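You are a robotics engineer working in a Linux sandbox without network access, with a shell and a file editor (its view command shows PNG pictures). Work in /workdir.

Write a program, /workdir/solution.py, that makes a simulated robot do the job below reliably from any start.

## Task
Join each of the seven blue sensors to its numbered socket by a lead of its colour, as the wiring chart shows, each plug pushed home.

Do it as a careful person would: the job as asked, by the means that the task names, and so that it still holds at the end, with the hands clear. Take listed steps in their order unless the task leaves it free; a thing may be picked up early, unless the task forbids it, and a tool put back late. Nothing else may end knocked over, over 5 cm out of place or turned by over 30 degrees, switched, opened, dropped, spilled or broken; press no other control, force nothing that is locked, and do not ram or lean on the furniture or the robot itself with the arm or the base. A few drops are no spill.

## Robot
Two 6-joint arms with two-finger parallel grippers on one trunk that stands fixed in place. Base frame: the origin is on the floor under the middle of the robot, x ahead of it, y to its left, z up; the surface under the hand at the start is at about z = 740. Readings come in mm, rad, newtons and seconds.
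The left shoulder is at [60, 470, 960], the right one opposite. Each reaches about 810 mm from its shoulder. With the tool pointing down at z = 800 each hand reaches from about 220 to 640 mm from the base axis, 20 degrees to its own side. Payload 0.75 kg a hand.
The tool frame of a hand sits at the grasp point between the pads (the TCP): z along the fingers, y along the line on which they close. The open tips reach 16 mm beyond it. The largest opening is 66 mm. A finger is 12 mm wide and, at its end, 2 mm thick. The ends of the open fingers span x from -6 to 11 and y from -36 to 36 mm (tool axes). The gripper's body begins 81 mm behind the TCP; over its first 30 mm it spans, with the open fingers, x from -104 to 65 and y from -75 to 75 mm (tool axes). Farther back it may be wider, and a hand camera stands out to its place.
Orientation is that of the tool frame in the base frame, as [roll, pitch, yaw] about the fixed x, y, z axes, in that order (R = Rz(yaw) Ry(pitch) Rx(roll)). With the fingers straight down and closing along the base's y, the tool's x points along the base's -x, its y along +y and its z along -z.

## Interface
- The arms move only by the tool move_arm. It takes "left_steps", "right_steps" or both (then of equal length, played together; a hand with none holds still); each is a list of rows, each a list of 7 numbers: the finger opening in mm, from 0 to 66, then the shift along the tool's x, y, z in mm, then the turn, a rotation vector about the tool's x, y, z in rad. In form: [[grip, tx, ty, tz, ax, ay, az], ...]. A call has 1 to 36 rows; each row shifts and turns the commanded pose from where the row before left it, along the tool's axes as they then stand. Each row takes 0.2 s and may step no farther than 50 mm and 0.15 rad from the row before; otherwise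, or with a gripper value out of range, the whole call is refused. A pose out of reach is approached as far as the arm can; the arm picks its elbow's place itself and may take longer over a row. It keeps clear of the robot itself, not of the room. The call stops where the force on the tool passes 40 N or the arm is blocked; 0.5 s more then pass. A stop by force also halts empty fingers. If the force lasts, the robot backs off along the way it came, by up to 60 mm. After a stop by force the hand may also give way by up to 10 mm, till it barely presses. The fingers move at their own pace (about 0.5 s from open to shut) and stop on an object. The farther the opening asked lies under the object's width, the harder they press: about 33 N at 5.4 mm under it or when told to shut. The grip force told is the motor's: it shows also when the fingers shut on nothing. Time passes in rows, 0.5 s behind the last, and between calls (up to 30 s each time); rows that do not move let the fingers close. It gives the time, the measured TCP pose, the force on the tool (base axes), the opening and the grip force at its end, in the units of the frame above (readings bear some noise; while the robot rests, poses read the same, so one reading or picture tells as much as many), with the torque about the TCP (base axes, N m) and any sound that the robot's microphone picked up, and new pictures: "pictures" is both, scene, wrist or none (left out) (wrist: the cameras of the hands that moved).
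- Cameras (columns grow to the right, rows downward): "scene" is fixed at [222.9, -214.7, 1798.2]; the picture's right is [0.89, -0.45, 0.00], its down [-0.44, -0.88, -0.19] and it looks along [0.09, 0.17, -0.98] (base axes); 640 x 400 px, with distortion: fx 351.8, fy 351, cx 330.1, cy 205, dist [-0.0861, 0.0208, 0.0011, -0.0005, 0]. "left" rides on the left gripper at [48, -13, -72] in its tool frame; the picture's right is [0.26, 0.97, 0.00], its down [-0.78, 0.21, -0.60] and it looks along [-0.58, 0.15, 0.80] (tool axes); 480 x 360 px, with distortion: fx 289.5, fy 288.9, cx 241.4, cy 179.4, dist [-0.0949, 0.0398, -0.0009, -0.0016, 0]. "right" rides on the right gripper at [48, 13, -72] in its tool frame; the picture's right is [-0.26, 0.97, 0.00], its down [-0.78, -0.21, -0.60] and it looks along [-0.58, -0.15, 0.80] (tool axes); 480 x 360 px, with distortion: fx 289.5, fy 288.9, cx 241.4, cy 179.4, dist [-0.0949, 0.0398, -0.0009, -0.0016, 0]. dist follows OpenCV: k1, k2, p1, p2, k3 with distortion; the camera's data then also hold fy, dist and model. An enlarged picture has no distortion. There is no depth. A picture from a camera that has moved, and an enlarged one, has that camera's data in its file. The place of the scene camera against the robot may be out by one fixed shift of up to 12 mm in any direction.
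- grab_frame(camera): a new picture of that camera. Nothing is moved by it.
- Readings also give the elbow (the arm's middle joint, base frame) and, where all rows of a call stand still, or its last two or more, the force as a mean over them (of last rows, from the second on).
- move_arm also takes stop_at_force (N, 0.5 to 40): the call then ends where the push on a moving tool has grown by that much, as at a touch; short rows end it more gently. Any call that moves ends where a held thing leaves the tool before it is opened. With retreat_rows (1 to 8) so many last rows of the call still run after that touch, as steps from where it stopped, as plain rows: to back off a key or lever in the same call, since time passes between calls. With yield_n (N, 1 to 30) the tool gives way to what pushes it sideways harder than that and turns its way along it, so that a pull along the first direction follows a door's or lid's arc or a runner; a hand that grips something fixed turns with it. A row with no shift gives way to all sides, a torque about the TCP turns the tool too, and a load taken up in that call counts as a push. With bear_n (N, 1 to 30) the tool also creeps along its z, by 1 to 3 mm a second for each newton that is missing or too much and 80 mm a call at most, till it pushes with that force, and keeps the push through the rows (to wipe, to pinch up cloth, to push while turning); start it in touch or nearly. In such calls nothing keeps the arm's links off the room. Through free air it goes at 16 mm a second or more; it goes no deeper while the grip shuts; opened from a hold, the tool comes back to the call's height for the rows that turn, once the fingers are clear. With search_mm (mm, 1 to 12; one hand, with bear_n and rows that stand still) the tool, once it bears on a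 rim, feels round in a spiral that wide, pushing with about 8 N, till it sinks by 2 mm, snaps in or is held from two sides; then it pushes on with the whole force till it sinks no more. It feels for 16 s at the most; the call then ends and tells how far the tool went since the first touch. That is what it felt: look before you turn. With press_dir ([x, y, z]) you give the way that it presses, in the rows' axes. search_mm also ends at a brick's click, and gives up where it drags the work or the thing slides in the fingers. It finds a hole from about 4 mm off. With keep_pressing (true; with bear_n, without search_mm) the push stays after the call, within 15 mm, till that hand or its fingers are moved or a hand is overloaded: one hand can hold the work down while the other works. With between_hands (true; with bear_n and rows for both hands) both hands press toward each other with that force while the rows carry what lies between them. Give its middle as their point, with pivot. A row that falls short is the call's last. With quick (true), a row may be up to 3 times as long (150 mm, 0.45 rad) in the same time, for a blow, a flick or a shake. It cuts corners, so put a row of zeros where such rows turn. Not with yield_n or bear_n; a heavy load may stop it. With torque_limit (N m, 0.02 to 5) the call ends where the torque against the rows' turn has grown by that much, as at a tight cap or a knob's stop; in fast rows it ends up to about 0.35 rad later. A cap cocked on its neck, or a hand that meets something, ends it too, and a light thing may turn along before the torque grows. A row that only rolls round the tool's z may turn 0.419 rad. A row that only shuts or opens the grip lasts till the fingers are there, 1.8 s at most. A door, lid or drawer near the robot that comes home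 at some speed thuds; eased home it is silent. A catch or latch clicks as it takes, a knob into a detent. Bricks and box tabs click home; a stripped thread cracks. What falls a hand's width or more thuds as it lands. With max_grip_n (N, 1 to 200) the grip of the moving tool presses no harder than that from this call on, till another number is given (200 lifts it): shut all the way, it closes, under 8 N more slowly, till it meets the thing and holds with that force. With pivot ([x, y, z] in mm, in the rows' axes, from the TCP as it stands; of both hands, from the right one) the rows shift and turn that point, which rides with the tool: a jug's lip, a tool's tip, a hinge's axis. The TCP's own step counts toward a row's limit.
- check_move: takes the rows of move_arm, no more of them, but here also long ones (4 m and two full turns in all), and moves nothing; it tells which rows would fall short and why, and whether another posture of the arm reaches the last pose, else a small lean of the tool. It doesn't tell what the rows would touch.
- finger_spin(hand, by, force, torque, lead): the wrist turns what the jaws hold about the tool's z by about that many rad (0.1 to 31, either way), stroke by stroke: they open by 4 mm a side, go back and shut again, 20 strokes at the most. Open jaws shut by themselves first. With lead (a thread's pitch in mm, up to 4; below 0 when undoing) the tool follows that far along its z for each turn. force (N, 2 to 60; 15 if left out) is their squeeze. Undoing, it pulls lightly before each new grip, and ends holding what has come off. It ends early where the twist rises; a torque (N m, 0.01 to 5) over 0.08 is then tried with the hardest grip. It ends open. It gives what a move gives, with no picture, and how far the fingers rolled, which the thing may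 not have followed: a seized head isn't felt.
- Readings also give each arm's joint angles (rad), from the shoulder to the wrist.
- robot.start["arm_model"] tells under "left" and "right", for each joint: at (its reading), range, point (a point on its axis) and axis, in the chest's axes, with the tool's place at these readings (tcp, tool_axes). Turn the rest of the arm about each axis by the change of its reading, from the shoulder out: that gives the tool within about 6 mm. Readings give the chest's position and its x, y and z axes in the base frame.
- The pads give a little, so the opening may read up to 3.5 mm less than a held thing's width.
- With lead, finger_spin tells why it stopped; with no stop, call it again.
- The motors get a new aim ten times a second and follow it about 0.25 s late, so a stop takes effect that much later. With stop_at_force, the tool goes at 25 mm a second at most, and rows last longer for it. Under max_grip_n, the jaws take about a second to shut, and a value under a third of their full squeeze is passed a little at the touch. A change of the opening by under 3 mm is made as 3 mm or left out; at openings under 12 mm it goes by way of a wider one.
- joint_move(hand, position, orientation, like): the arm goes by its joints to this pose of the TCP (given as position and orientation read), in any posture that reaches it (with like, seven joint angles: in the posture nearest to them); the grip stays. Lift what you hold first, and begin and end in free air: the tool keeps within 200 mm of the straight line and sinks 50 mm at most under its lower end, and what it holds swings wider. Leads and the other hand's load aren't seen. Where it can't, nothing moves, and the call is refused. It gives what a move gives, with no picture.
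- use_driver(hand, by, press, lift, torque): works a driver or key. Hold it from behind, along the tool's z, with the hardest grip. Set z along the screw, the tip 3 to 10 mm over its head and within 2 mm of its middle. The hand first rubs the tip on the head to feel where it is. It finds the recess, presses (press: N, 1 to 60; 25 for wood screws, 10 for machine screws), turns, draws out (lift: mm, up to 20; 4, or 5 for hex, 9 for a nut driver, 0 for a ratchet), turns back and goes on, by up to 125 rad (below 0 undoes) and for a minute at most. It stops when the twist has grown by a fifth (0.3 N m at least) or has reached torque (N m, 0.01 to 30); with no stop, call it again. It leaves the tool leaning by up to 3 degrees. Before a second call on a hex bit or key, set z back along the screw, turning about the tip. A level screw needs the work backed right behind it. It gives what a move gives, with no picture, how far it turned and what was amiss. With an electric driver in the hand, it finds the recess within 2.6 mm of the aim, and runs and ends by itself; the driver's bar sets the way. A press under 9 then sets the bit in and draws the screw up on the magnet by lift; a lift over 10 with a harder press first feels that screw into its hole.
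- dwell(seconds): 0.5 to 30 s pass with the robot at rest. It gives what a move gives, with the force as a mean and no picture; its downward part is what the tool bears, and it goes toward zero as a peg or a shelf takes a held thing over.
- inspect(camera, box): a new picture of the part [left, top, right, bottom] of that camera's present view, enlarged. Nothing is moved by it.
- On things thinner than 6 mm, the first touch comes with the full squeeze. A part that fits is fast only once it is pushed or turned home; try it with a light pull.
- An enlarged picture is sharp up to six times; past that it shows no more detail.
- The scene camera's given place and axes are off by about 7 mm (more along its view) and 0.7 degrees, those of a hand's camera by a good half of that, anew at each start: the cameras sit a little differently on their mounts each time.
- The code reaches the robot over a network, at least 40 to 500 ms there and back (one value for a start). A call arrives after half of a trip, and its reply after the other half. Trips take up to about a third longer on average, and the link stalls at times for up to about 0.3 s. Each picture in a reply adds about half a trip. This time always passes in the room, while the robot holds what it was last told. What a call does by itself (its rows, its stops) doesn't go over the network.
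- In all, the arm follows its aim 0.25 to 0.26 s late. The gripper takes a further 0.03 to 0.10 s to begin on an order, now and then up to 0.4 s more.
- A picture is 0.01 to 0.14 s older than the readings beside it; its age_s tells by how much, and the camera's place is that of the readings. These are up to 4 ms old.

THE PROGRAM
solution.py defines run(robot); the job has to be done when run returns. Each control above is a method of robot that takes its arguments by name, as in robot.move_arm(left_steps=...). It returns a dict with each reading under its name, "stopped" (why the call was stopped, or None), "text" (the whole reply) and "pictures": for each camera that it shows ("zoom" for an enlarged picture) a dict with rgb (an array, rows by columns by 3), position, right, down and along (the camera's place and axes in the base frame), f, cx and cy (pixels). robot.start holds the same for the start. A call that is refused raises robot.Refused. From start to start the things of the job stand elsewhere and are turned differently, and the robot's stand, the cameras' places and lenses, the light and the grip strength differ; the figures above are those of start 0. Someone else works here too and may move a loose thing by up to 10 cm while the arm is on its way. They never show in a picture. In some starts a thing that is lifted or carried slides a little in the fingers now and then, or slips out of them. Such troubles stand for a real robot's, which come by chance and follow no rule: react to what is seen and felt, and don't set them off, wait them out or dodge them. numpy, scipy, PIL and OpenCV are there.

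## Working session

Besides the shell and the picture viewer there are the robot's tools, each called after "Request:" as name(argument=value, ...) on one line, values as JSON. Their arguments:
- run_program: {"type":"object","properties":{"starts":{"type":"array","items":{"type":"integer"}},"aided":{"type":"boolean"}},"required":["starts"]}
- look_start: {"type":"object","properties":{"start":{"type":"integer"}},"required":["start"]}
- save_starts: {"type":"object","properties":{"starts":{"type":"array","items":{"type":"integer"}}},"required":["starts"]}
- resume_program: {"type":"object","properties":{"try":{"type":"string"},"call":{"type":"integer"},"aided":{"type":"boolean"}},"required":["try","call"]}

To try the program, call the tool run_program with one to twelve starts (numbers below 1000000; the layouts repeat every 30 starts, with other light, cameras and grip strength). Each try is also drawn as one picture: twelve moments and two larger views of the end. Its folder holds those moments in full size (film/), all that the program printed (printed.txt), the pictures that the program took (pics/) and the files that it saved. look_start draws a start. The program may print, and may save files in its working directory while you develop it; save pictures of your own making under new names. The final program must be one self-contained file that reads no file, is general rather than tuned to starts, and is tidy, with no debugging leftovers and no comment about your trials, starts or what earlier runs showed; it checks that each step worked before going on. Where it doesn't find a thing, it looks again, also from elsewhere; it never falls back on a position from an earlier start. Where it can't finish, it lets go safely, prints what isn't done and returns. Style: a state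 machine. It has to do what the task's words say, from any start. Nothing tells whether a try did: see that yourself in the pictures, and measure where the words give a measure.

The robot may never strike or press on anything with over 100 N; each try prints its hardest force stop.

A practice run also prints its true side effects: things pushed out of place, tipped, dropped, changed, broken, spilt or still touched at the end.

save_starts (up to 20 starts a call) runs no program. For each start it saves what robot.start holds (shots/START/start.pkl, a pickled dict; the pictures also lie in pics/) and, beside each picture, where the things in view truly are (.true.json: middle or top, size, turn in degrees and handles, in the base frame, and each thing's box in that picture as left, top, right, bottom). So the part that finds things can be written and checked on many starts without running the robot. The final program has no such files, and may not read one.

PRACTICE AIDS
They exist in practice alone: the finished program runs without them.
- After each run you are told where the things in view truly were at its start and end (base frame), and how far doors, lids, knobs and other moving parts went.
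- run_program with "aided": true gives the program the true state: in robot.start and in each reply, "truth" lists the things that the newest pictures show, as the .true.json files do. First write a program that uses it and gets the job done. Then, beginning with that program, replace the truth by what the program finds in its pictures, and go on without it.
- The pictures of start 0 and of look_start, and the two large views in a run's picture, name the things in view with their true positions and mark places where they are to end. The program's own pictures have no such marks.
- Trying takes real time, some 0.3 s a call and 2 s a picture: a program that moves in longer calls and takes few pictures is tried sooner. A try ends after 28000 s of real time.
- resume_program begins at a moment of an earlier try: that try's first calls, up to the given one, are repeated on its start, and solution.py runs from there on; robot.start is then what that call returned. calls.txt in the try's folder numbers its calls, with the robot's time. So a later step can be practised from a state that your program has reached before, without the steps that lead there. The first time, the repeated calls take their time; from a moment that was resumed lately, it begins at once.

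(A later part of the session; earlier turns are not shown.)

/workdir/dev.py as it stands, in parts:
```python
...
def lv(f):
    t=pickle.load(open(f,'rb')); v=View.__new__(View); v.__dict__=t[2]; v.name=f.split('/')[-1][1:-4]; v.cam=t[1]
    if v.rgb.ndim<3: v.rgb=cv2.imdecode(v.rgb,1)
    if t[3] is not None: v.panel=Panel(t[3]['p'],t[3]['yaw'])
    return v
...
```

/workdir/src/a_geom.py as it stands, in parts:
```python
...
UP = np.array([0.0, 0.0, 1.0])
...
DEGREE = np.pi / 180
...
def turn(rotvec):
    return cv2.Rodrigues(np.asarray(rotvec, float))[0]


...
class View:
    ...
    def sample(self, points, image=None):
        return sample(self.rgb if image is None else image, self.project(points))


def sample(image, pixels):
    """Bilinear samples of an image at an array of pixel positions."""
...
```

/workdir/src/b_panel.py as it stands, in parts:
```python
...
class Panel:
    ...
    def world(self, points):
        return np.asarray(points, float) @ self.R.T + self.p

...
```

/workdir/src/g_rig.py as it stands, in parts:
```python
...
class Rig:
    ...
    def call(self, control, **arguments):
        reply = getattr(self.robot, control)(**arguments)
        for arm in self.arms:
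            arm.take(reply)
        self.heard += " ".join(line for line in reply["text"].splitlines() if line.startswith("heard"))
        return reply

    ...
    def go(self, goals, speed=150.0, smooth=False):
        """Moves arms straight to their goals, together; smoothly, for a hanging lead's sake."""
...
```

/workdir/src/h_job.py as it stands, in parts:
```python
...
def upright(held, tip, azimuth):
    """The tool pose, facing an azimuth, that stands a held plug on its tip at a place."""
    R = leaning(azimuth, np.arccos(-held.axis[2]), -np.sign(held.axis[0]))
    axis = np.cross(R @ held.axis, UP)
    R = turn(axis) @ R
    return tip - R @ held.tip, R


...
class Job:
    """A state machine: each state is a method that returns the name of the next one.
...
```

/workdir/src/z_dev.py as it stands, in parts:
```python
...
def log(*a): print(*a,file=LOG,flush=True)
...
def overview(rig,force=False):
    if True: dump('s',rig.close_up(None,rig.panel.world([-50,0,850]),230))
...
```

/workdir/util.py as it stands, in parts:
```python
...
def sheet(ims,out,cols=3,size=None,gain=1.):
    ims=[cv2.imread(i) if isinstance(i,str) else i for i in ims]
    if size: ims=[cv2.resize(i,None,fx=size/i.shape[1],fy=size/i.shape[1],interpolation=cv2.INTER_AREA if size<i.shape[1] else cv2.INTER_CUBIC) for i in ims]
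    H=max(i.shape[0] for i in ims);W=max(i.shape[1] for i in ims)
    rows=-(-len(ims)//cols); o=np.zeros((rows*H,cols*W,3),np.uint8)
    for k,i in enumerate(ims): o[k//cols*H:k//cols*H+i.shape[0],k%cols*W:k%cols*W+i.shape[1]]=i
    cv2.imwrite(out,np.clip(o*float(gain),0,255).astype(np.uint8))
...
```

View /workdir/v/a.png

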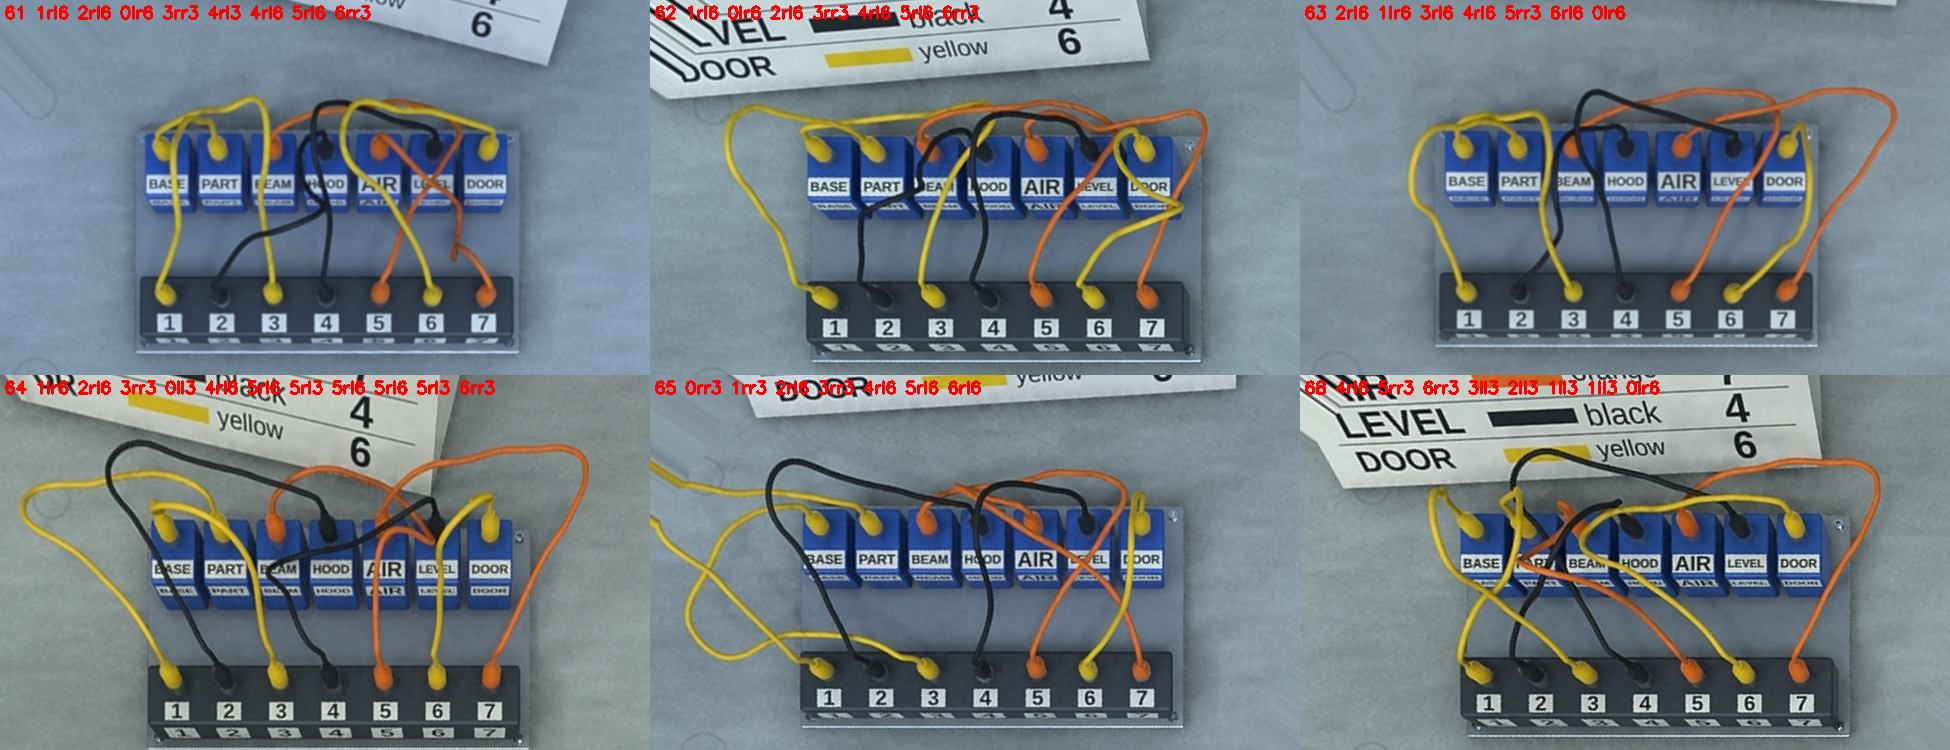

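```bash
cd /workdir && cat > src/zz_exp.py <<'E'
def insert(self,arm,hole,azimuth):
    rig=self.rig; place=rig.panel.holes[hole]; top=rig.panel.holes[7+self.sensor]; log('AZ',np.degrees(azimuth))
    def at(height,az,roll=0,side=0):
        p,R=upright(arm.held,place+height*UP+[0,side,0],az*DEGREE); T=turn(-roll*DEGREE*np.array([1.,0,0])); c=p
        rig.go({arm:(p,T@R)},100)
    def look(tag):
        r=rig.call('move_arm',pictures='scene',**{arm.hand+'_steps':[[0.]*7]*5})
        t=min([t for t in r['truth'] if t['name']==arm.held.colour+' sensor lead'],key=lambda t:np.linalg.norm(t['centre']-place))
        log('ARCH',tag,np.array(t['centre'])-(place+top)/2); overview(rig)
    for az,roll,side in ((0,0,0),(-30,0,0),(30,0,0),(60,0,0),(0,55,0),(0,0,150),(0,55,60),(30,55,60),(-30,55,60)):
      try:
        rig.go({arm:upright(arm.held,self.passing_place-66*UP,20*DEGREE)},100)
        at(130,az,roll,side); at(60,az,roll,side); at(40,az); at(3,az); look(f'{az} {roll} {side}')
      except Setback as e: log(e)
      at(130,0)
    raise ValueError('end')
Job.insert=insert
E
./mk 0 038_start62 304; ls runs/038_start62/c030*
```

```text
runs/038_start62/c0304_plug_socket.ck
1903 solution.py
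runs/038_start62/c0304_plug_socket.ck
```

Request:
resume_program(try="038_start62", call=304, aided=true)

```text
start 62: the program ran to its end; ended at 703 s after 76 calls; force stops 0; side effects: io orange lead2 a is still touched; picture: runs/044_start62/film.png
truly, at the start (base frame, mm): yellow sensor lead middle [333.0, 215.0, 743.0]; yellow plug middle [283.0, 111.0, 747.0], turned -17.0 degrees; yellow plug middle [321.0, 100.0, 747.0], turned 166.0 degrees; yellow sensor lead middle [314.0, -480.0, 743.0]; yellow plug middle [338.0, -366.0, 747.0], turned 157.0 degrees; yellow plug middle [375.0, -381.0, 747.0], turned -21.0 degrees; orange sensor lead middle [396.0, 284.0, 743.0]; orange plug middle [380.0, 169.0, 747.0], turned -2.0 degrees; orange plug middle [420.0, 171.0, 747.0], turned -176.0 degrees; black sensor lead middle [441.0, -441.0, 743.0]; black plug middle [430.0, -326.0, 747.0], turned 175.0 degrees; black plug middle [470.0, -329.0, 747.0], turned -3.0 degrees; orange sensor lead middle [435.0, 270.0, 746.0]; orange plug middle [473.0, 160.0, 747.0], turned -153.0 degrees; orange plug middle [505.0, 180.0, 747.0], turned -154.0 degrees; black sensor lead middle [526.0, 296.0, 743.0]
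truly, at the end (base frame, mm): yellow sensor lead middle [476.0, 20.0, 912.0]; yellow plug middle [419.0, 32.0, 797.0], turned 81.0 degrees; yellow plug middle [535.0, -12.0, 811.0], turned 132.0 degrees; yellow sensor lead middle [314.0, -480.0, 743.0]; yellow plug middle [338.0, -366.0, 747.0], turned 157.0 degrees; yellow plug middle [375.0, -381.0, 747.0], turned -21.0 degrees; orange sensor lead middle [516.0, -99.0, 961.0]; orange plug middle [422.0, -144.0, 938.0], turned 101.0 degrees; orange plug middle [535.0, -56.0, 811.0], turned 114.0 degrees; black sensor lead middle [441.0, -441.0, 743.0]; black plug middle [430.0, -326.0, 747.0], turned 173.0 degrees; black plug middle [470.0, -329.0, 747.0], turned -3.0 degrees; orange sensor lead middle [420.0, 260.0, 743.0]; orange plug middle [471.0, 157.0, 747.0], turned -142.0 degrees; orange plug middle [503.0, 179.0, 747.0], turned 30.0 degrees; black sensor lead middle [526.0, 296.0, 743.0]
EXC ValueError('end')
done [1, 0] t703#380 112
```

```bash
cd /workdir && ./lg 044 | head -14; cat > t23.py <<'E'
from dev import *
ims=[]
for f in sorted(glob.glob(f'runs/{sys.argv[1]}*/p*_s.pkl')):
    v=lv(f); P=v.panel
    x,y=np.meshgrid(np.arange(170,-130,-1.4),np.arange(260,-260,-1.4),indexing='ij')
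    pts=P.world(np.dstack([x,y,np.full(x.shape,830.)])); im=v.sample(pts)[:,:,::-1]; im=np.clip(im*(130/np.median(im)),0,255).astype(np.uint8).copy(); ims.append(im)
sheet(ims,'v/a.png',5)
E
python3 t23.py 044
```

```text
== plug_socket t0#304
AZ 0.0
ARCH 0 0 0 [13.6 -14.0 129.0]
ARCH -30 0 0 [15.6 -19.0 127.0]
ARCH 30 0 0 [9.6 -6.0 131.0]
ARCH 60 0 0 [3.6 2.0 133.0]
ARCH 0 55 0 [13.6 -13.0 129.0]
ARCH 0 0 150 [12.6 -13.0 130.0]
ARCH 0 55 60 [12.6 -13.0 129.0]
ARCH 30 55 60 [8.6 -5.0 132.0]
the arm can't reach there
Traceback (most recent call last):
 File "solution.py", line 1880, in run
 try: job.run(state)
```

View /workdir/v/a.png

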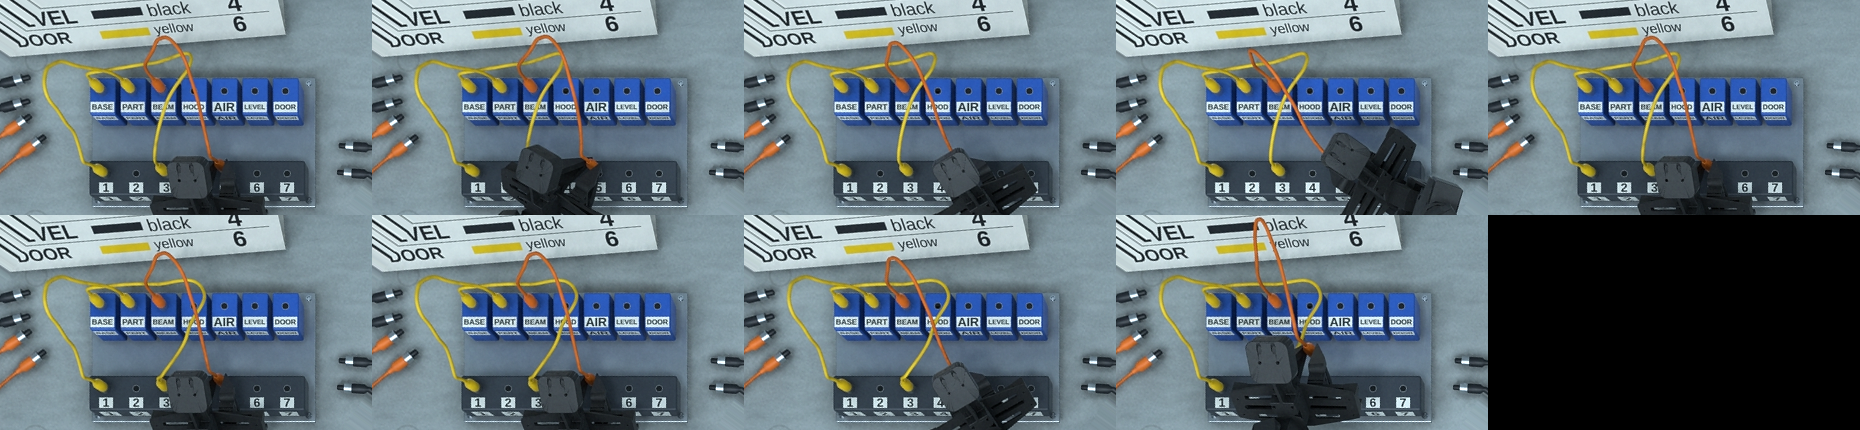

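```bash
cd /workdir && ls src && wc -l src/*.py && cat mk && cat src/h_job.py
```

```text
a_geom.py
b_panel.py
c_plug.py
d_survey.py
e_chart.py
f_arm.py
g_rig.py
h_job.py
z_dev.py
zz_exp.py
  156 src/a_geom.py
  245 src/b_panel.py
  192 src/c_plug.py
  119 src/d_survey.py
  106 src/e_chart.py
  109 src/f_arm.py
  260 src/g_rig.py
  635 src/h_job.py
   62 src/z_dev.py
   17 src/zz_exp.py
 1901 total
#!/bin/bash
# mk [0|1] [RUN CALL]: dev build; mk final: clean build
if [ "$1" = final ]; then cat src/[a-w]_*.py | grep -v '  #D$' > solution.py; else
R=""; if [ -n "$2" ]; then f=$(ls runs/$2*/c$(printf %04d $3)_*.ck | tail -1); echo $f; R=$(base64 -w0 $f); fi
(cat src/[a-z]_*.py src/zz_*.py 2>/dev/null; echo "FULL=${1:-1}"; echo "RESUME='$R'") > solution.py; fi
python3 -m py_compile solution.py && wc -l solution.py


# ---------------------------------------------------------------- grips

class Grip:
    """A way to hold a lead: the place (mm from the plug's tip), whether the tip points to the hand
    camera's side (1) or away from it (-1), and the finger gaps that show it to be held."""

    def __init__(self, place, sign, gaps):
        self.place, self.sign, self.gaps = place, sign, gaps

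    def pose(self, plug, toward, angle, depth):
        """The tool pose with the fingers coming along toward, at an angle to the plug's tip."""
        across = unit(toward - (toward @ plug.axis) * plug.axis)
        z = np.sin(angle) * across - np.cos(angle) * plug.axis
        x = -self.sign * (np.sin(angle) * plug.axis + np.cos(angle) * across)
        R = np.stack([x, np.cross(z, x), z], 1)
        return plug.at(self.place) - R @ [2.5, 0, depth], R


BY_PLUG = Grip(31.0, 1, (9.5, 16.5))
BY_CABLE = Grip(66.0, -1, (1.0, 7.0))
TIP_BIAS = 1.7  # a held plug's tip lies this much farther from the hand than its outline suggests
SEATED = 11.0  # how deep the tip goes in


def upright(held, tip, azimuth):
    """The tool pose, facing an azimuth, that stands a held plug on its tip at a place."""
    R = leaning(azimuth, np.arccos(-held.axis[2]), -np.sign(held.axis[0]))
    axis = np.cross(R @ held.axis, UP)
    R = turn(axis) @ R
    return tip - R @ held.tip, R


def sits_well(held):
    """Whether a plug lies so in the fingers that it can be pushed home."""
    free = ([11, 0, 16] - held.tip) @ held.axis
    return free > SEATED + 0.5 and 38 * DEGREE < np.arccos(-held.axis[2]) < 76 * DEGREE and held.axis[0] < 0


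def awkwardness(q):
    """A cost for postures with the arm stretched, the wrist straight or a joint near its limit."""
    if q is None:
        return np.inf
    room = np.minimum(q - JOINT_LOW, JOINT_HIGH - q)
    return (10 * max(0.9 - q[2], 0) ** 2 + 40 * max(0.55 - q[4], 0) ** 2
            + 100 * (np.maximum(0.15 - room, 0) ** 2).sum())


class Pick:
    """A way to take a lead from the bench."""

    def __init__(self, arm, grip, plug, angle, skew, tilt):
        self.arm, self.grip, self.plug, self.angle, self.skew, self.tilt = arm, grip, plug, angle, skew, tilt
        self.opening = (30.0 if grip is BY_PLUG else 22.0) + 16 * abs(skew)

    def gripped(self):
        """The plug as the closing fingers will turn it."""
        place = np.r_[self.plug.at(self.grip.place)[:2], self.plug.at(31.0)[2]]
        axis = rot(2, self.skew) @ unit(self.plug.axis * [1, 1, 0])
        return Plug(self.plug.colour, place - self.grip.place * axis, axis)

    def pose(self):
        plug = self.gripped()
        return self.grip.pose(plug, turn(self.tilt * plug.axis) @ -UP, self.angle, 10.0 if self.grip is BY_PLUG else 8.5)

    def clutter(self, survey):
        """A cost for what else would come between the fingers."""
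        (p, R), plug, half = self.pose(), self.plug, self.opening / 2
        middle, ways = p + R @ [2.5, 0, 10], np.stack([unit(R[:, 0] * [1, 1, 0]), R[:, 1]])
        swept = lattice(middle, ways, (10, half + 4), (2, 1))
        beside = abs(np.cross(swept - plug.tip, plug.axis)[:, 2]) > (10 if self.grip is BY_PLUG else 6)
        covered = sum(survey.share(c, swept) * (beside | (c != plug.colour)) for c in COLOURS).mean()
        caught = (abs((survey.strands(plug) - middle[:2]) @ ways[:, :2].T) < [11, half + 1]).all(1).any()
        return 40 * covered + 7 * caught


def best_pick(rig, survey, plug, arm, grip):
    best = np.inf, None
    angles = (55,) if grip is BY_PLUG else (80, 70, 58, 46)
    options = sorted((0.004 * (a - angles[0]) ** 2 + 0.002 * s * s + 0.008 * t * t, a, s, t) for a in angles
                     for s in (0, -15, 15, -30, 30, -42, 42) for t in (0, -14, 14, -24, 24))
    for cost, *turns in options:
        if cost >= best[0]:
            break
        pick = Pick(arm, grip, plug, *np.multiply(turns, DEGREE))
        p, R = pick.pose()
        q = arm.joints((p, R))
        cost += max(awkwardness(q), awkwardness(arm.joints((p + 45 * UP, R))))
        if cost < best[0] and (room := rig.clearance(arm, q)) > -3:
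            cost += 0.1 * max(8 - room, 0) ** 2 + pick.clutter(survey)
            best = min(best, (cost, pick), key=lambda option: option[0])
    return best


# ---------------------------------------------------------------- the job

class Job:
    """A state machine: each state is a method that returns the name of the next one.

    For each lead the main hand gets one plug and the helping hand the cable by the other plug. The
    main hand plugs in at the sensor, takes the other plug over and plugs it into the socket."""

    def __init__(self, robot):
        self.rig = Rig(robot)
        self.wiring, self.done = None, []
        self.sensor = self.main = self.helper = self.keeper = self.pick = None
        self.half_done = False  # the sensor's plug is in, the socket's is not
        self.setbacks, self.tried = [], []

    def run(self, state="find_panel"):
        while state:
            checkpoint(self, state)  #D
            try:
                state = getattr(self, state)()
            except (Setback, self.rig.robot.Refused, np.linalg.LinAlgError, cv2.error) as trouble:
                print(f"{state}: {trouble}")
                setback(self, trouble)  #D
                self.setbacks.append(state)
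                state = "recover" if len(self.setbacks) < 14 and self.setbacks.count("choose_lead") < 3 else "give_up"

    # ---- getting to know the place

    def find_panel(self):
        rig = self.rig
        for arm in rig.arms:
            rig.swing(arm, rig.READY)
            rig.swing(arm, rig.PARKED)
        if panel := spot_panel(rig.picture()):
            panel, pose, count = fit_panel(rig.close_up(None, panel.world([0, 0, SOCKET_TOP]), 190), panel)
            log("panel", panel.p, panel.yaw, count)  #D
            if count > 200:
                rig.panel, (rig.scene.p, rig.scene.R) = panel, pose
                return "calibrate"
        for arm in rig.arms:
            rig.look_at(arm, BENCH_MIDDLE, 15, 0, 450)
            rig.panel = spot_panel(rig.picture(arm))
            rig.park(arm)
            if rig.panel:
                return "calibrate"
        raise Setback("the panel isn't seen")

    def calibrate(self):
        rig = self.rig
        bench = rig.panel.world(lattice(np.array([0, 0, TABLE]), np.eye(3)[:2], (200, 280), (10, 10)))
        bench = bench[rig.panel.distance(bench) > 60]
        for arm in rig.arms:
            lights = []
            for outlook in ((15, 0, 400), (45, 10, 270), (90, 25, 250), (40, 40, 200), (-15, 30, 220)):
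                rig.look_at(arm, rig.panel.world([0, 0, 785]), *outlook)
                if view := rig.sight(arm, 120):
                    pixels = view.project(bench)
                    lights.append(sample(view.rgb, pixels[view.inside(pixels) & (pixels[:, 1] < view.c[1])]))
            rig.park(arm)
            if len(lights) < 3:
                raise Setback(f"the {arm.hand} camera doesn't make out the panel")
            arm.light = np.median(np.vstack(lights), axis=0)
        return "read_chart"

    def read_chart(self):
        rig, panel = self.rig, self.rig.panel
        rig.chart = spot_chart(rig.picture(), panel)
        if rig.chart:
            table = rig.chart.world(lattice(np.array([0, 120]), np.eye(2), (200, 118), (10, 10)))
            labels = panel.world(HOLES[:, None] + lattice(np.array([-22, 0, 0]), np.eye(3)[:2], (9, 22), (9, 5)))
            self.wiring = read_wiring(rig.chart, rig.cover(table, 3.0), panel, rig.cover(labels.reshape(-1, 3), 6.0))
        for arm in rig.arms:
            if self.wiring:
                break
            rig.look_at(arm, panel.world([0, 0, 785]), 0, 5, 300)
            labels = rig.sight(arm)
            rig.look_at(arm, rig.chart.world([0, 150]) if rig.chart else panel.world([260, 0, 870]), 15, 40, 600)
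            rig.chart = spot_chart(rig.picture(arm), panel) or rig.chart
            if rig.chart and labels:
                self.wiring = read_wiring(rig.chart, rig.free_half(arm), panel, [labels])
            rig.park(arm)
        if not self.wiring:
            raise Setback("the chart can't be read")
        log("wiring", "".join(f"{self.wiring[k][0][0]}{self.wiring[k][1] + 1}" for k in range(7)))  #D
        self.setbacks.clear()
        return "choose_lead"

    # ---- choosing the next lead

    def hole_azimuth(self, arm, hole):
        """The cost of pushing a plug into a hole with an arm, and the best direction to come from."""
        held, costs = Plug("", [27, 0, 27], [-0.82, 0, -0.57]), []
        choices = (0, 10, 20, -10, 28) if hole < 7 else (85, 75, 65, 58)
        for choice in choices:
            azimuth = arm.side * choice * DEGREE
            poses = [upright(held, self.rig.panel.holes[hole] + UP * z, azimuth) for z in (-12, 60)]
            cost = max(awkwardness(arm.joints(pose)) for pose in poses)
            costs.append((cost + 0.002 * (choice - choices[0]) ** 2, azimuth))
        return min(costs)

    def effort(self, arm, sensor):
        return self.hole_azimuth(arm, 7 + sensor)[0] + self.hole_azimuth(arm, self.wiring[sensor][1])[0]

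    def next_sensors(self, done):
        """The sensors that may come next, with their arms and costs. A hand comes at a sensor over its
        empty neighbours, so the row is filled from within outward."""
        left, right = self.rig.arms
        if done:
            return [(arm, k, 0.0) for arm, k in ((left, min(done) - 1), (right, max(done) + 1)) if 0 <= k < 7]
        costs = [[self.effort(arm, k) for k in range(7)] for arm in (left, right)]
        return [(arm, k, sum(costs[0][:k]) + sum(costs[1][k + 1:]) + costs[a][k])
                for a, arm in enumerate((left, right)) for k in range(7)]

    def surveys(self):
        """Plans of the bench: from the scene camera, and then part by part from the hands' cameras."""
        rig, y = self.rig, self.rig.panel.p[1]
        low, high = np.array([170, y - 540]), np.array([750, y + 540])
        area = lattice(np.r_[(low + high) / 2, PLUG_LEVEL], np.eye(3)[:2], (high - low) / 2 - 15, (15, 15))
        yield Survey(rig.cover(area, 3.0), low, high)
        for arm in rig.arms:
            for x, lean in ((330, -5), (560, 10)):
                rig.look_at(arm, np.array([x, y - arm.side * 260, TABLE]), 0, lean, 430)
                yield Survey(rig.free_half(arm), low, high)
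            rig.park(arm)

    def options(self, survey):
        """Ways to go on, each with its cost, main hand, sensor and pick. A lead that is lifted from
        under another drags that along, so the cost looks ahead for an order that avoids this."""
        rig, done = self.rig, frozenset(self.done)

        def in_view(plug):
            sight = np.linspace(plug.at(25.0), survey.p, 60)
            return min(rig.panel.distance(sight).min(), rig.chart.distance(sight).min()) > 3

        leads = frozenset(survey.leads([plug for plug in survey.plugs if in_view(plug)]))
        crossings = functools.cache(survey.crossings)

        def tangle(lead, sensor, done, leads):
            return 2 * sum(crossings(top, lead) for top in leads) + ahead(done | {sensor}, leads - {lead})

        @functools.cache
        def ahead(done, leads):
            return min((tangle(lead, k, done, leads) for _, k, _ in self.next_sensors(done) for lead in leads
                        if lead[0].colour == self.wiring[k][0]), default=0)

        sensors = self.next_sensors(done)
        for lead, arm, grip in itertools.product(leads, rig.arms, (BY_PLUG, BY_CABLE)):
            fitting = [option for option in sensors if self.wiring[option[1]][0] == lead[0].colour]
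            for plug in lead if fitting else ():
                cost, pick = best_pick(rig, survey, plug, arm, grip)
                cost += 30 * max(0.65 - plug.score, 0)
                cost += sum(5 if old.grip is grip else 2 for old in self.tried
                            if np.linalg.norm(old.plug.tip - plug.tip) < 20)
                for main, sensor, effort in fitting:
                    swap = (arm is main) != (grip is BY_PLUG)
                    yield cost + effort + 3 * swap + tangle(lead, sensor, done, leads), main, sensor, pick
        log("leads", *[f"{l[0].colour[0]}{len(l)}" + "".join(f"<{t[0].colour[0]}{crossings(t, l)}" for t in leads if crossings(t, l)) for l in leads])  #D

    def choose_lead(self):
        rig = self.rig
        for arm in rig.arms:
            rig.park(arm)
        if len(self.done) == 7:
            return None
        best = (np.inf,)
        for survey in self.surveys():
            best = min([best, *self.options(survey)], key=lambda option: option[0])
            keepsurvey(survey, best)  #D
            if best[0] < 14:
                break
        if not np.isfinite(best[0]):
            raise Setback("no lead of the next colour is within reach")
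        _, self.main, self.sensor, self.pick = best
        self.helper = rig.other(self.main)
        k = self.pick  #D
        log("CHOSE", self.sensor, self.main.hand, round(best[0], 1), k.arm.hand, k.grip.place, k.plug.colour, k.plug.tip, np.degrees([k.angle, k.skew, k.tilt]))  #D
        return "pick_up"

    # ---- getting a lead into both hands

    def shut_on(self, arm, grip, plug):
        arm.grip, arm.held = grip, Plug(plug.colour, plug.tip, plug.axis).seen_from(arm.pose)
        self.rig.set_fingers(arm, 0)
        log("shut", arm.hand, arm.gap, arm.held.tip, arm.held.axis)  #D

    def let_go(self, arm, back):
        arm.grip = arm.held = None
        self.rig.set_fingers(arm, 28)
        p, R = arm.reading
        self.rig.go({arm: arm.placed(p - back * R[:, 2])}, 100)

    def measure_held(self, arm):
        """Looks how the plug sits in the fingers. A poor view doesn't overrule a better one."""
        if arm.grip is not BY_PLUG:
            return
        for reaches, swing in (((3, 8, 6), 0.3), ((3, 16, 12), 0.9)):
            plug = self.rig.find_plug(arm, arm.held.carried(arm.pose), reaches, swing, held=True)
            if plug and plug.score >= min(arm.held.score, 0.65):
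                arm.held = plug.seen_from(arm.pose)
            log("held", arm.hand, arm.gap, arm.held.tip, arm.held.axis, plug and round(plug.score, 2) or 0)  #D
< truncated lines 324-366 >
... it."""
        rig, keeper, other = self.rig, self.keeper, self.rig.other(self.keeper)
        offer = self.offer(keeper)
        if other.grip:
            rig.go({arm: arm.placed([self.front, -arm.side * 140, 1060]) for arm in rig.arms}, 100)
            low = upright(other.held, np.array([self.front, -other.side * 30, 900]), other.side * 90 * DEGREE)
            rig.go({keeper: offer, other: low}, 100)
            overview(rig)  #D
            self.let_go(other, 120)
        else:
            x, y, z = keeper.reading[0]
            if z < 1000:
                rig.go({keeper: keeper.placed([np.clip(x, 300, 560), y, 1040], offer)}, 120)
                rig.go({keeper: keeper.placed([np.clip(x, 300, 560), y, 1270], offer)}, 40, smooth=True)
            rig.go({keeper: offer}, 70, smooth=True)
        return "take_hanging"

    def watch(self, arm, guess, reaches):
        """The pose of a hanging plug, when it has stopped swinging."""
        before, misses = None, 0
        for _ in range(14):
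            plug = self.rig.find_plug(arm, guess, np.add(reaches, 10 * misses), 0.4 + 0.1 * misses)
            if plug:  #D
                log("watch", now(), plug.at(31.0), plug.axis, round(plug.score, 2), plug.at(31.0) - self.rig.other(arm).pose[0])  #D
            if plug and before and np.linalg.norm(plug.at(31.0) - before.at(31.0)) < 3:
                return plug
            misses += plug is None
            if misses > 4:
                break
            self.rig.call("dwell", seconds=4.0 if before else 0.5)
            self.rig.check_grips()
            before = plug
        raise Setback("the hanging plug isn't seen at rest")

    def take(self, arm, grip, guess, azimuth, angle, reaches):
        """Takes a plug that hangs near a guess, once it hangs still."""
        rig, angle = self.rig, angle * DEGREE

        def outlook(aside, share):
            toward = heading(arm.side * (azimuth + aside) * DEGREE)
            gripping = grip.pose(Plug(guess.colour, guess.tip, UP), toward, angle, 5.0)
            sight = gripping[1] @ unit([-0.36, 0.08 * -arm.side, 1]) * (140 + share * 1.6 * reaches[0])
            pose = guess.at(25.0) - sight - gripping[1] @ arm.mount[0], gripping[1]
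            strain = awkwardness(arm.joints(pose)) + awkwardness(arm.joints(gripping))
            return 0.2 * strain + abs(aside) / 15 + 2 * (1 - share), toward, pose

        _, toward, pose = min(itertools.starmap(outlook, itertools.product((0, 15, -15, 30, -30), (1, 0.6))),
                              key=lambda option: option[0])
        log("take", round(_, 1), toward)  #D
        arm.opening = 44.0
        rig.travel(arm, pose)
        plug = self.watch(arm, guess, reaches)
        pose = grip.pose(plug, toward, angle, 5.0)
        rig.go({arm: moved(pose, -45 * pose[1][:, 2])}, 100)
        plug = self.watch(arm, plug, (10, 8, 15))
        pose = grip.pose(plug, toward, angle, 5.0)
        rig.go({arm: pose}, 80)
        rig.settle(arm, pose, (1.5, 1.5), tries=4)
        self.shut_on(arm, grip, plug)
        self.measure_held(arm)

    def take_hanging(self):
        keeper, arm = self.keeper, self.rig.other(self.keeper)
        top = keeper.held.carried(keeper.pose)
        guess = Plug(top.colour, np.r_[top.at(keeper.grip.place + 50)[:2], keeper.pose[0][2] - CABLE_LENGTH], UP)
        if arm is self.main:
            self.take(arm, BY_PLUG, guess, 35, 57, (55, 35, 50))
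        else:
            self.take(arm, BY_CABLE, guess, 90, 80, (55, 35, 50))
        if (keeper is self.main) == (keeper.grip is BY_PLUG):
            return "plug_sensor"
        self.keeper = arm
        return "hang_lead"

    # ---- plugging in

    def aim(self, arm, hole):
        """Where a hole lies for an arm as it now stands."""
        view, place = self.rig.sight(arm), self.rig.panel.holes[hole]
        return arm.camera[0] + arm.camera[1] @ ((place - view.p) @ view.R) if view else place

    def insert(self, arm, hole, azimuth):
        """Pecks lightly at a hole with the held plug till it enters, and then pushes it home. Each
        touch may shift the plug in the fingers, so it is measured anew for each peck."""
        rig, place, ahead = self.rig, self.rig.panel.holes[hole], heading(azimuth)
        spots = lattice(np.zeros(3), np.eye(3)[:2], (3.5, 3.5), (0.25, 0.25))
        near = np.linalg.norm(spots[:, None] - spots, axis=2) < 1.2
        chances = 1 / (1 + (spots ** 2).sum(1) / 2) ** 2.5

        def hover(height, back=0.0, speed=100):
            rig.go({arm: upright(arm.held, place + height * UP - back * ahead, azimuth)}, speed)

        def miss(along=0.0):
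            return arm.held.carried(arm.pose).at(along) - along * UP - place + TIP_BIAS * ahead

        hindered = False
        for attempt in range(12):
            hover(130 if attempt == 0 or hindered else 32, 15)
            arm.held.score = min(0.8 * arm.held.score, 0.5)
            self.measure_held(arm)
            if not sits_well(arm.held):
                raise Setback("the plug has shifted in the fingers")
            if hindered:  # coming in low pushes a cable aside that lies over the hole
                hover(110, 70)
                hover(14, 70)
                hover(14, -4, 50)
            hover(32)
            place = self.aim(arm, hole)
            hover(12, TIP_BIAS, 50)
            told = moved(arm.told, -4 * UP)
            rig.peck(arm, told)
            place = self.aim(arm, hole)
            self.measure_held(arm)
            target, rig.heard = spots[(near @ chances).argmax()], ""
            told = moved(told, target - miss() - 3.5 * UP)
            rig.peck(arm, told)
            landed = miss()
            log("  peck", hole, target, landed)  #D
            hindered = landed[2] > 1 or np.linalg.norm((landed - target)[:2]) > 2.5 or attempt % 4 == 3
            if landed[2] < 2.5 and np.hypot(*landed[:2]) < 3.5:
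                depth = self.push_home(arm, moved(told, (3.5 - landed[2]) * UP), miss, (target + landed) / 2)
                if "snap" in rig.heard:
                    log("SEATED", hole, arm.hand, arm.held.colour, miss() @ rot(2, azimuth), arm.q[2])  #D
                    return
                if depth < 4:
                    chances *= 1 - 0.6 * (np.linalg.norm((spots - landed)[:, :2], axis=1) < 1.2)
                else:
                    arm.held.score = 0.35
            snap(rig, arm, "fail")  #D
        raise Setback("the plug doesn't go home")

    def push_home(self, arm, touching, miss, middle):
        """Pushes harder and harder while the plug is in the hole, till it snaps, and keeps the plug
        upright over the hole's middle meanwhile. At the told pose touching, the plug's tip is level
        with the hole's rim. Returns how deep it got."""
        rig = self.rig
        for force, least in ((5, 1.7), (10, 4.3), (14, 0), (17, 0), (20, 0)):
            rig.press(arm, moved(touching, -min(2 - miss()[2], 10.5) * UP), -force * UP)
            depth, tilt = -miss()[2], np.cross(arm.held.carried(arm.pose).axis, UP)
            log("    push", force, round(depth, 1), (miss(31.0) - middle)[:2], np.degrees(arm.held.carried(arm.pose).axis[:2]), rig.heard)  #D
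            if "snap" in rig.heard or depth < least:
                break
            touching = nudged(touching, np.r_[0.8 * (middle - miss(31.0))[:2], 0, 0.7 * tilt])
        if depth > 1.7:
            rig.press(arm, moved(touching, -depth * UP), 2 * UP)
        return depth

    def holding(self, place):
        """The pose in which the helping hand holds the lead by its cable at a place."""
        poses = [(np.array(place, float), leaning(self.helper.side * a * DEGREE, 80 * DEGREE, -1)) for a in (90, 80, 70)]
        return min(poses, key=lambda pose: awkwardness(self.helper.joints(pose)))

    def plug_sensor(self):
        """The helping hand keeps the cable ahead of the other one's fingers."""
        rig, main, helper = self.rig, self.main, self.helper
        hole = 7 + self.sensor
        place, azimuth = rig.panel.holes[hole], self.hole_azimuth(main, hole)[1]
        for ours, theirs, facing in (([-190, -40, 170], [-210, 120, 330], main.side * 60 * DEGREE),
                                     ([-15, -15, 160], [-140, 150, 230], azimuth),
                                     ([0, -15, 130], [-140, 150, 185], azimuth)):
            ours, theirs = place + np.multiply([ours, theirs], [1, main.side, 1])
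            rig.go({main: upright(main.held, ours, facing), helper: self.holding(theirs)}, 100)
        overview(rig)  #D
        self.insert(main, hole, azimuth)
        self.half_done = True
        self.let_go(main, 110)
        rig.go({main: main.placed(main.reading[0] + [-30, -main.side * 50, 100])}, 100)
        return "hand_over"

    @property
    def passing_place(self):
        """Where the cable's free end is held for the main hand while the other end is in the sensor."""
        top = self.rig.panel.holes[7 + self.sensor] + 44 * UP
        y = -self.main.side * np.clip(-self.main.side * top[1], -60, 150)
        return np.array([top[0] - 200, y, top[2] + np.sqrt(max(265 ** 2 - 200 ** 2 - (y - top[1]) ** 2, 130 ** 2))])

    def hand_over(self):
        rig, main, helper, place = self.rig, self.main, self.helper, self.passing_place
        waiting = place - 35 * UP - 130 * heading(main.side * 35 * DEGREE)
        rig.travel(main, (waiting, leaning(main.side * 20 * DEGREE, 55 * DEGREE)))
        rig.go({helper: self.holding(place)}, 100)
        self.take(main, BY_PLUG, helper.held.carried(helper.pose), 20, 58, (14, 12, 15))
        return "plug_socket"

    def hand_back(self):
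        """The helping hand takes the cable again, so that the main hand can take the plug anew."""
        rig, main, helper = self.rig, self.main, self.helper
        rig.go({main: upright(main.held, self.passing_place - BY_CABLE.place * UP, main.side * 20 * DEGREE)}, 100)
        main.held.score = 0.3
        self.measure_held(main)
        plug = main.held.carried(main.pose)
        pose = BY_CABLE.pose(plug, self.holding(self.passing_place)[1][:, 2], 80 * DEGREE, 3.0)
        helper.opening = 28.0
        rig.travel(helper, moved(pose, -110 * pose[1][:, 2]))
        rig.go({helper: pose}, 60)
        rig.settle(helper, pose, (1.5, 1.5), tries=4)
        self.shut_on(helper, BY_CABLE, plug)
        self.let_go(main, 110)
        return "hand_over"

    def plug_socket(self):
        rig, main = self.rig, self.main
        if self.helper.grip:
            self.let_go(self.helper, 120)
        rig.park(self.helper)
        hole = self.wiring[self.sensor][1]
        self.insert(main, hole, self.hole_azimuth(main, hole)[1])
        self.done.append(self.sensor)
        self.half_done, self.setbacks, self.tried = False, [], []
        self.let_go(main, 110)
        rig.go({main: main.placed(main.reading[0] + [-20, 0, 100])}, 100)
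        overview(rig)  #D
        return "choose_lead"

    # ---- setbacks

    def recover(self):
        """Goes on from what the hands hold now. A step is tried twice before the lead is begun anew."""
        rig = self.rig
        failed = next((state for state in reversed(self.setbacks) if state != "recover"), None)
        for arm in rig.arms:
            if arm.grip and not arm.holds and (arm.gap < 1 or rig.other(arm).holds or arm.pose[0][2] < 860):
                self.let_go(arm, 40)
            if arm.pose[0][2] < 880:
                rig.go({arm: arm.placed(np.r_[arm.reading[0][:2], 940])}, 60)
            if arm.adrift:
                rig.swing(arm, arm.q)
        if not self.wiring:
            return failed
        holders = [arm for arm in (self.helper, self.main) if arm and arm.grip]
        again = self.setbacks.count(failed) % 2 and all(arm.holds for arm in holders)
        if self.half_done:
            if holders and all(arm.holds for arm in holders) and self.setbacks.count(failed) < 4:
                if not self.main.grip:
                    return "hand_over"
                return "hand_back" if failed == "plug_socket" and not self.helper.grip else "plug_socket"
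            for arm in holders:
                self.let_go(arm, 120)
            return "unplug"
        if not holders:
            return "choose_lead"
        self.keeper = holders[0]
        return "hang_lead" if again or len(holders) == 2 else "lay_down"

    def unplug(self):
        """Takes a lead whose other end has got away by the plug that is in the sensor."""
        rig, main, hole = self.rig, self.main, 7 + self.sensor
        plug = Plug(self.wiring[self.sensor][0], rig.panel.holes[hole] - SEATED * UP, UP)
        pose = BY_PLUG.pose(plug, heading(self.hole_azimuth(main, hole)[1]), 57 * DEGREE, 5.0)
        rig.park(self.helper)
        main.opening = 30.0
        rig.travel(main, moved(pose, 70 * UP - 120 * pose[1][:, 2]))
        rig.go({main: moved(pose, -60 * pose[1][:, 2])}, 100)
        rig.go({main: pose}, 50)
        rig.settle(main, pose, (1.2, 1.2), tries=4)
        self.shut_on(main, BY_PLUG, plug)
        told = main.told
        for force in (10, 15, 20, 25):
            rig.press(main, moved(told, (main.pose[0] - pose[0]) * UP + 3 * UP), force * UP)
            log("    pull", force, main.pose[0] - pose[0], rig.heard[-20:])  #D
            if main.pose[0][2] > pose[0][2] + SEATED:
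                self.half_done, self.keeper = False, main
                rig.go({main: moved(pose, 100 * UP)}, 60)
                self.measure_held(main)
                return "hang_lead"
        self.let_go(main, 110)
        raise Setback("the plug doesn't come out")

    def lay_down(self):
        """Lays the lead out on the bench: where it lay, or else in front of the panel."""
        rig, arm = self.rig, self.keeper
        arm.grip = None
        if arm is self.pick.arm:
            (place, R), behind = self.pick.pose(), 130 * self.pick.gripped().axis
        else:
            place, R = np.array([self.front + 20, -arm.side * 150, TABLE + 15]), leaning(arm.side * 45 * DEGREE, 0)
            behind = np.array([0, arm.side * 150, 0])
        q = rig.reach(arm, (place + 15 * UP, R))
        for height, share, wrist in ((500, 1, None), (330, 1, None), (200, 0.3, q), (70, 0, q), (15, 0, q)):
            rig.go({arm: arm.placed(place + share * behind + height * UP, wrist)}, 70)
        self.let_go(arm, 90)
        return "choose_lead"

    def give_up(self):
        rig = self.rig
        for arm in rig.arms:
            with contextlib.suppress(Setback, rig.robot.Refused):
                if arm.grip and not self.half_done and not rig.other(arm).grip:
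                    self.keeper = arm
                    self.lay_down()
                elif arm.grip:
                    self.let_go(arm, 120)
                rig.park(arm)
        print("Not done: the leads of the sensors", [k + 1 for k in range(7) if k not in self.done], "from the left")


def run(robot):
    Job(robot).run()
```

```bash
cd /workdir && mv src/zz_exp.py old/zz_exp_044.py; ./mk 0 && sed -n 272,325p src/h_job.py
```

```text
1886 solution.py
        return "pick_up"

    # ---- getting a lead into both hands

    def shut_on(self, arm, grip, plug):
        arm.grip, arm.held = grip, Plug(plug.colour, plug.tip, plug.axis).seen_from(arm.pose)
        self.rig.set_fingers(arm, 0)
        log("shut", arm.hand, arm.gap, arm.held.tip, arm.held.axis)  #D

    def let_go(self, arm, back):
        arm.grip = arm.held = None
        self.rig.set_fingers(arm, 28)
        p, R = arm.reading
        self.rig.go({arm: arm.placed(p - back * R[:, 2])}, 100)

    def measure_held(self, arm):
        """Looks how the plug sits in the fingers. A poor view doesn't overrule a better one."""
        if arm.grip is not BY_PLUG:
            return
        for reaches, swing in (((3, 8, 6), 0.3), ((3, 16, 12), 0.9)):
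            plug = self.rig.find_plug(arm, arm.held.carried(arm.pose), reaches, swing, held=True)
            if plug and plug.score >= min(arm.held.score, 0.65):
                arm.held = plug.seen_from(arm.pose)
            log("held", arm.hand, arm.gap, arm.held.tip, arm.held.axis, plug and round(plug.score, 2) or 0)  #D
            if arm.held.score > 0.45:
                break

    def pick_up(self):
        rig, pick, arm = self.rig, self.pick, self.pick.arm
        rig.park(rig.other(arm))
        self.tried.append(pick)
        arm.opening = pick.opening
        rig.travel(arm, moved(pick.pose(), 45 * UP))
        plug = rig.find_plug(arm, pick.plug, (16, 16, 0), 0.25, lying=True)
        if plug is None:
            raise Setback("the plug isn't where it lay")
        pick.plug = plug
        pose = pick.pose()
        for height in (18, 7):
            rig.go({arm: moved(pose, height * UP)}, 100)
            rig.settle(arm, moved(pose, height * UP), (1.2, 1.0), tries=5)
        rig.go({arm: pose}, 60)
        log("down", arm.pose[0] - pose[0])  #D
        self.shut_on(arm, pick.grip, pick.gripped())
        rig.go({arm: moved(pose, 70 * UP)}, 100)
        self.measure_held(arm)
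        self.keeper = arm
        return "hang_lead"

    @property
    def front(self):
        """The x of the place in front of the panel where leads pass from hand to hand."""
        row = self.rig.panel.holes[3, 0]
        return np.clip(280, row - 105, row - 80)
```

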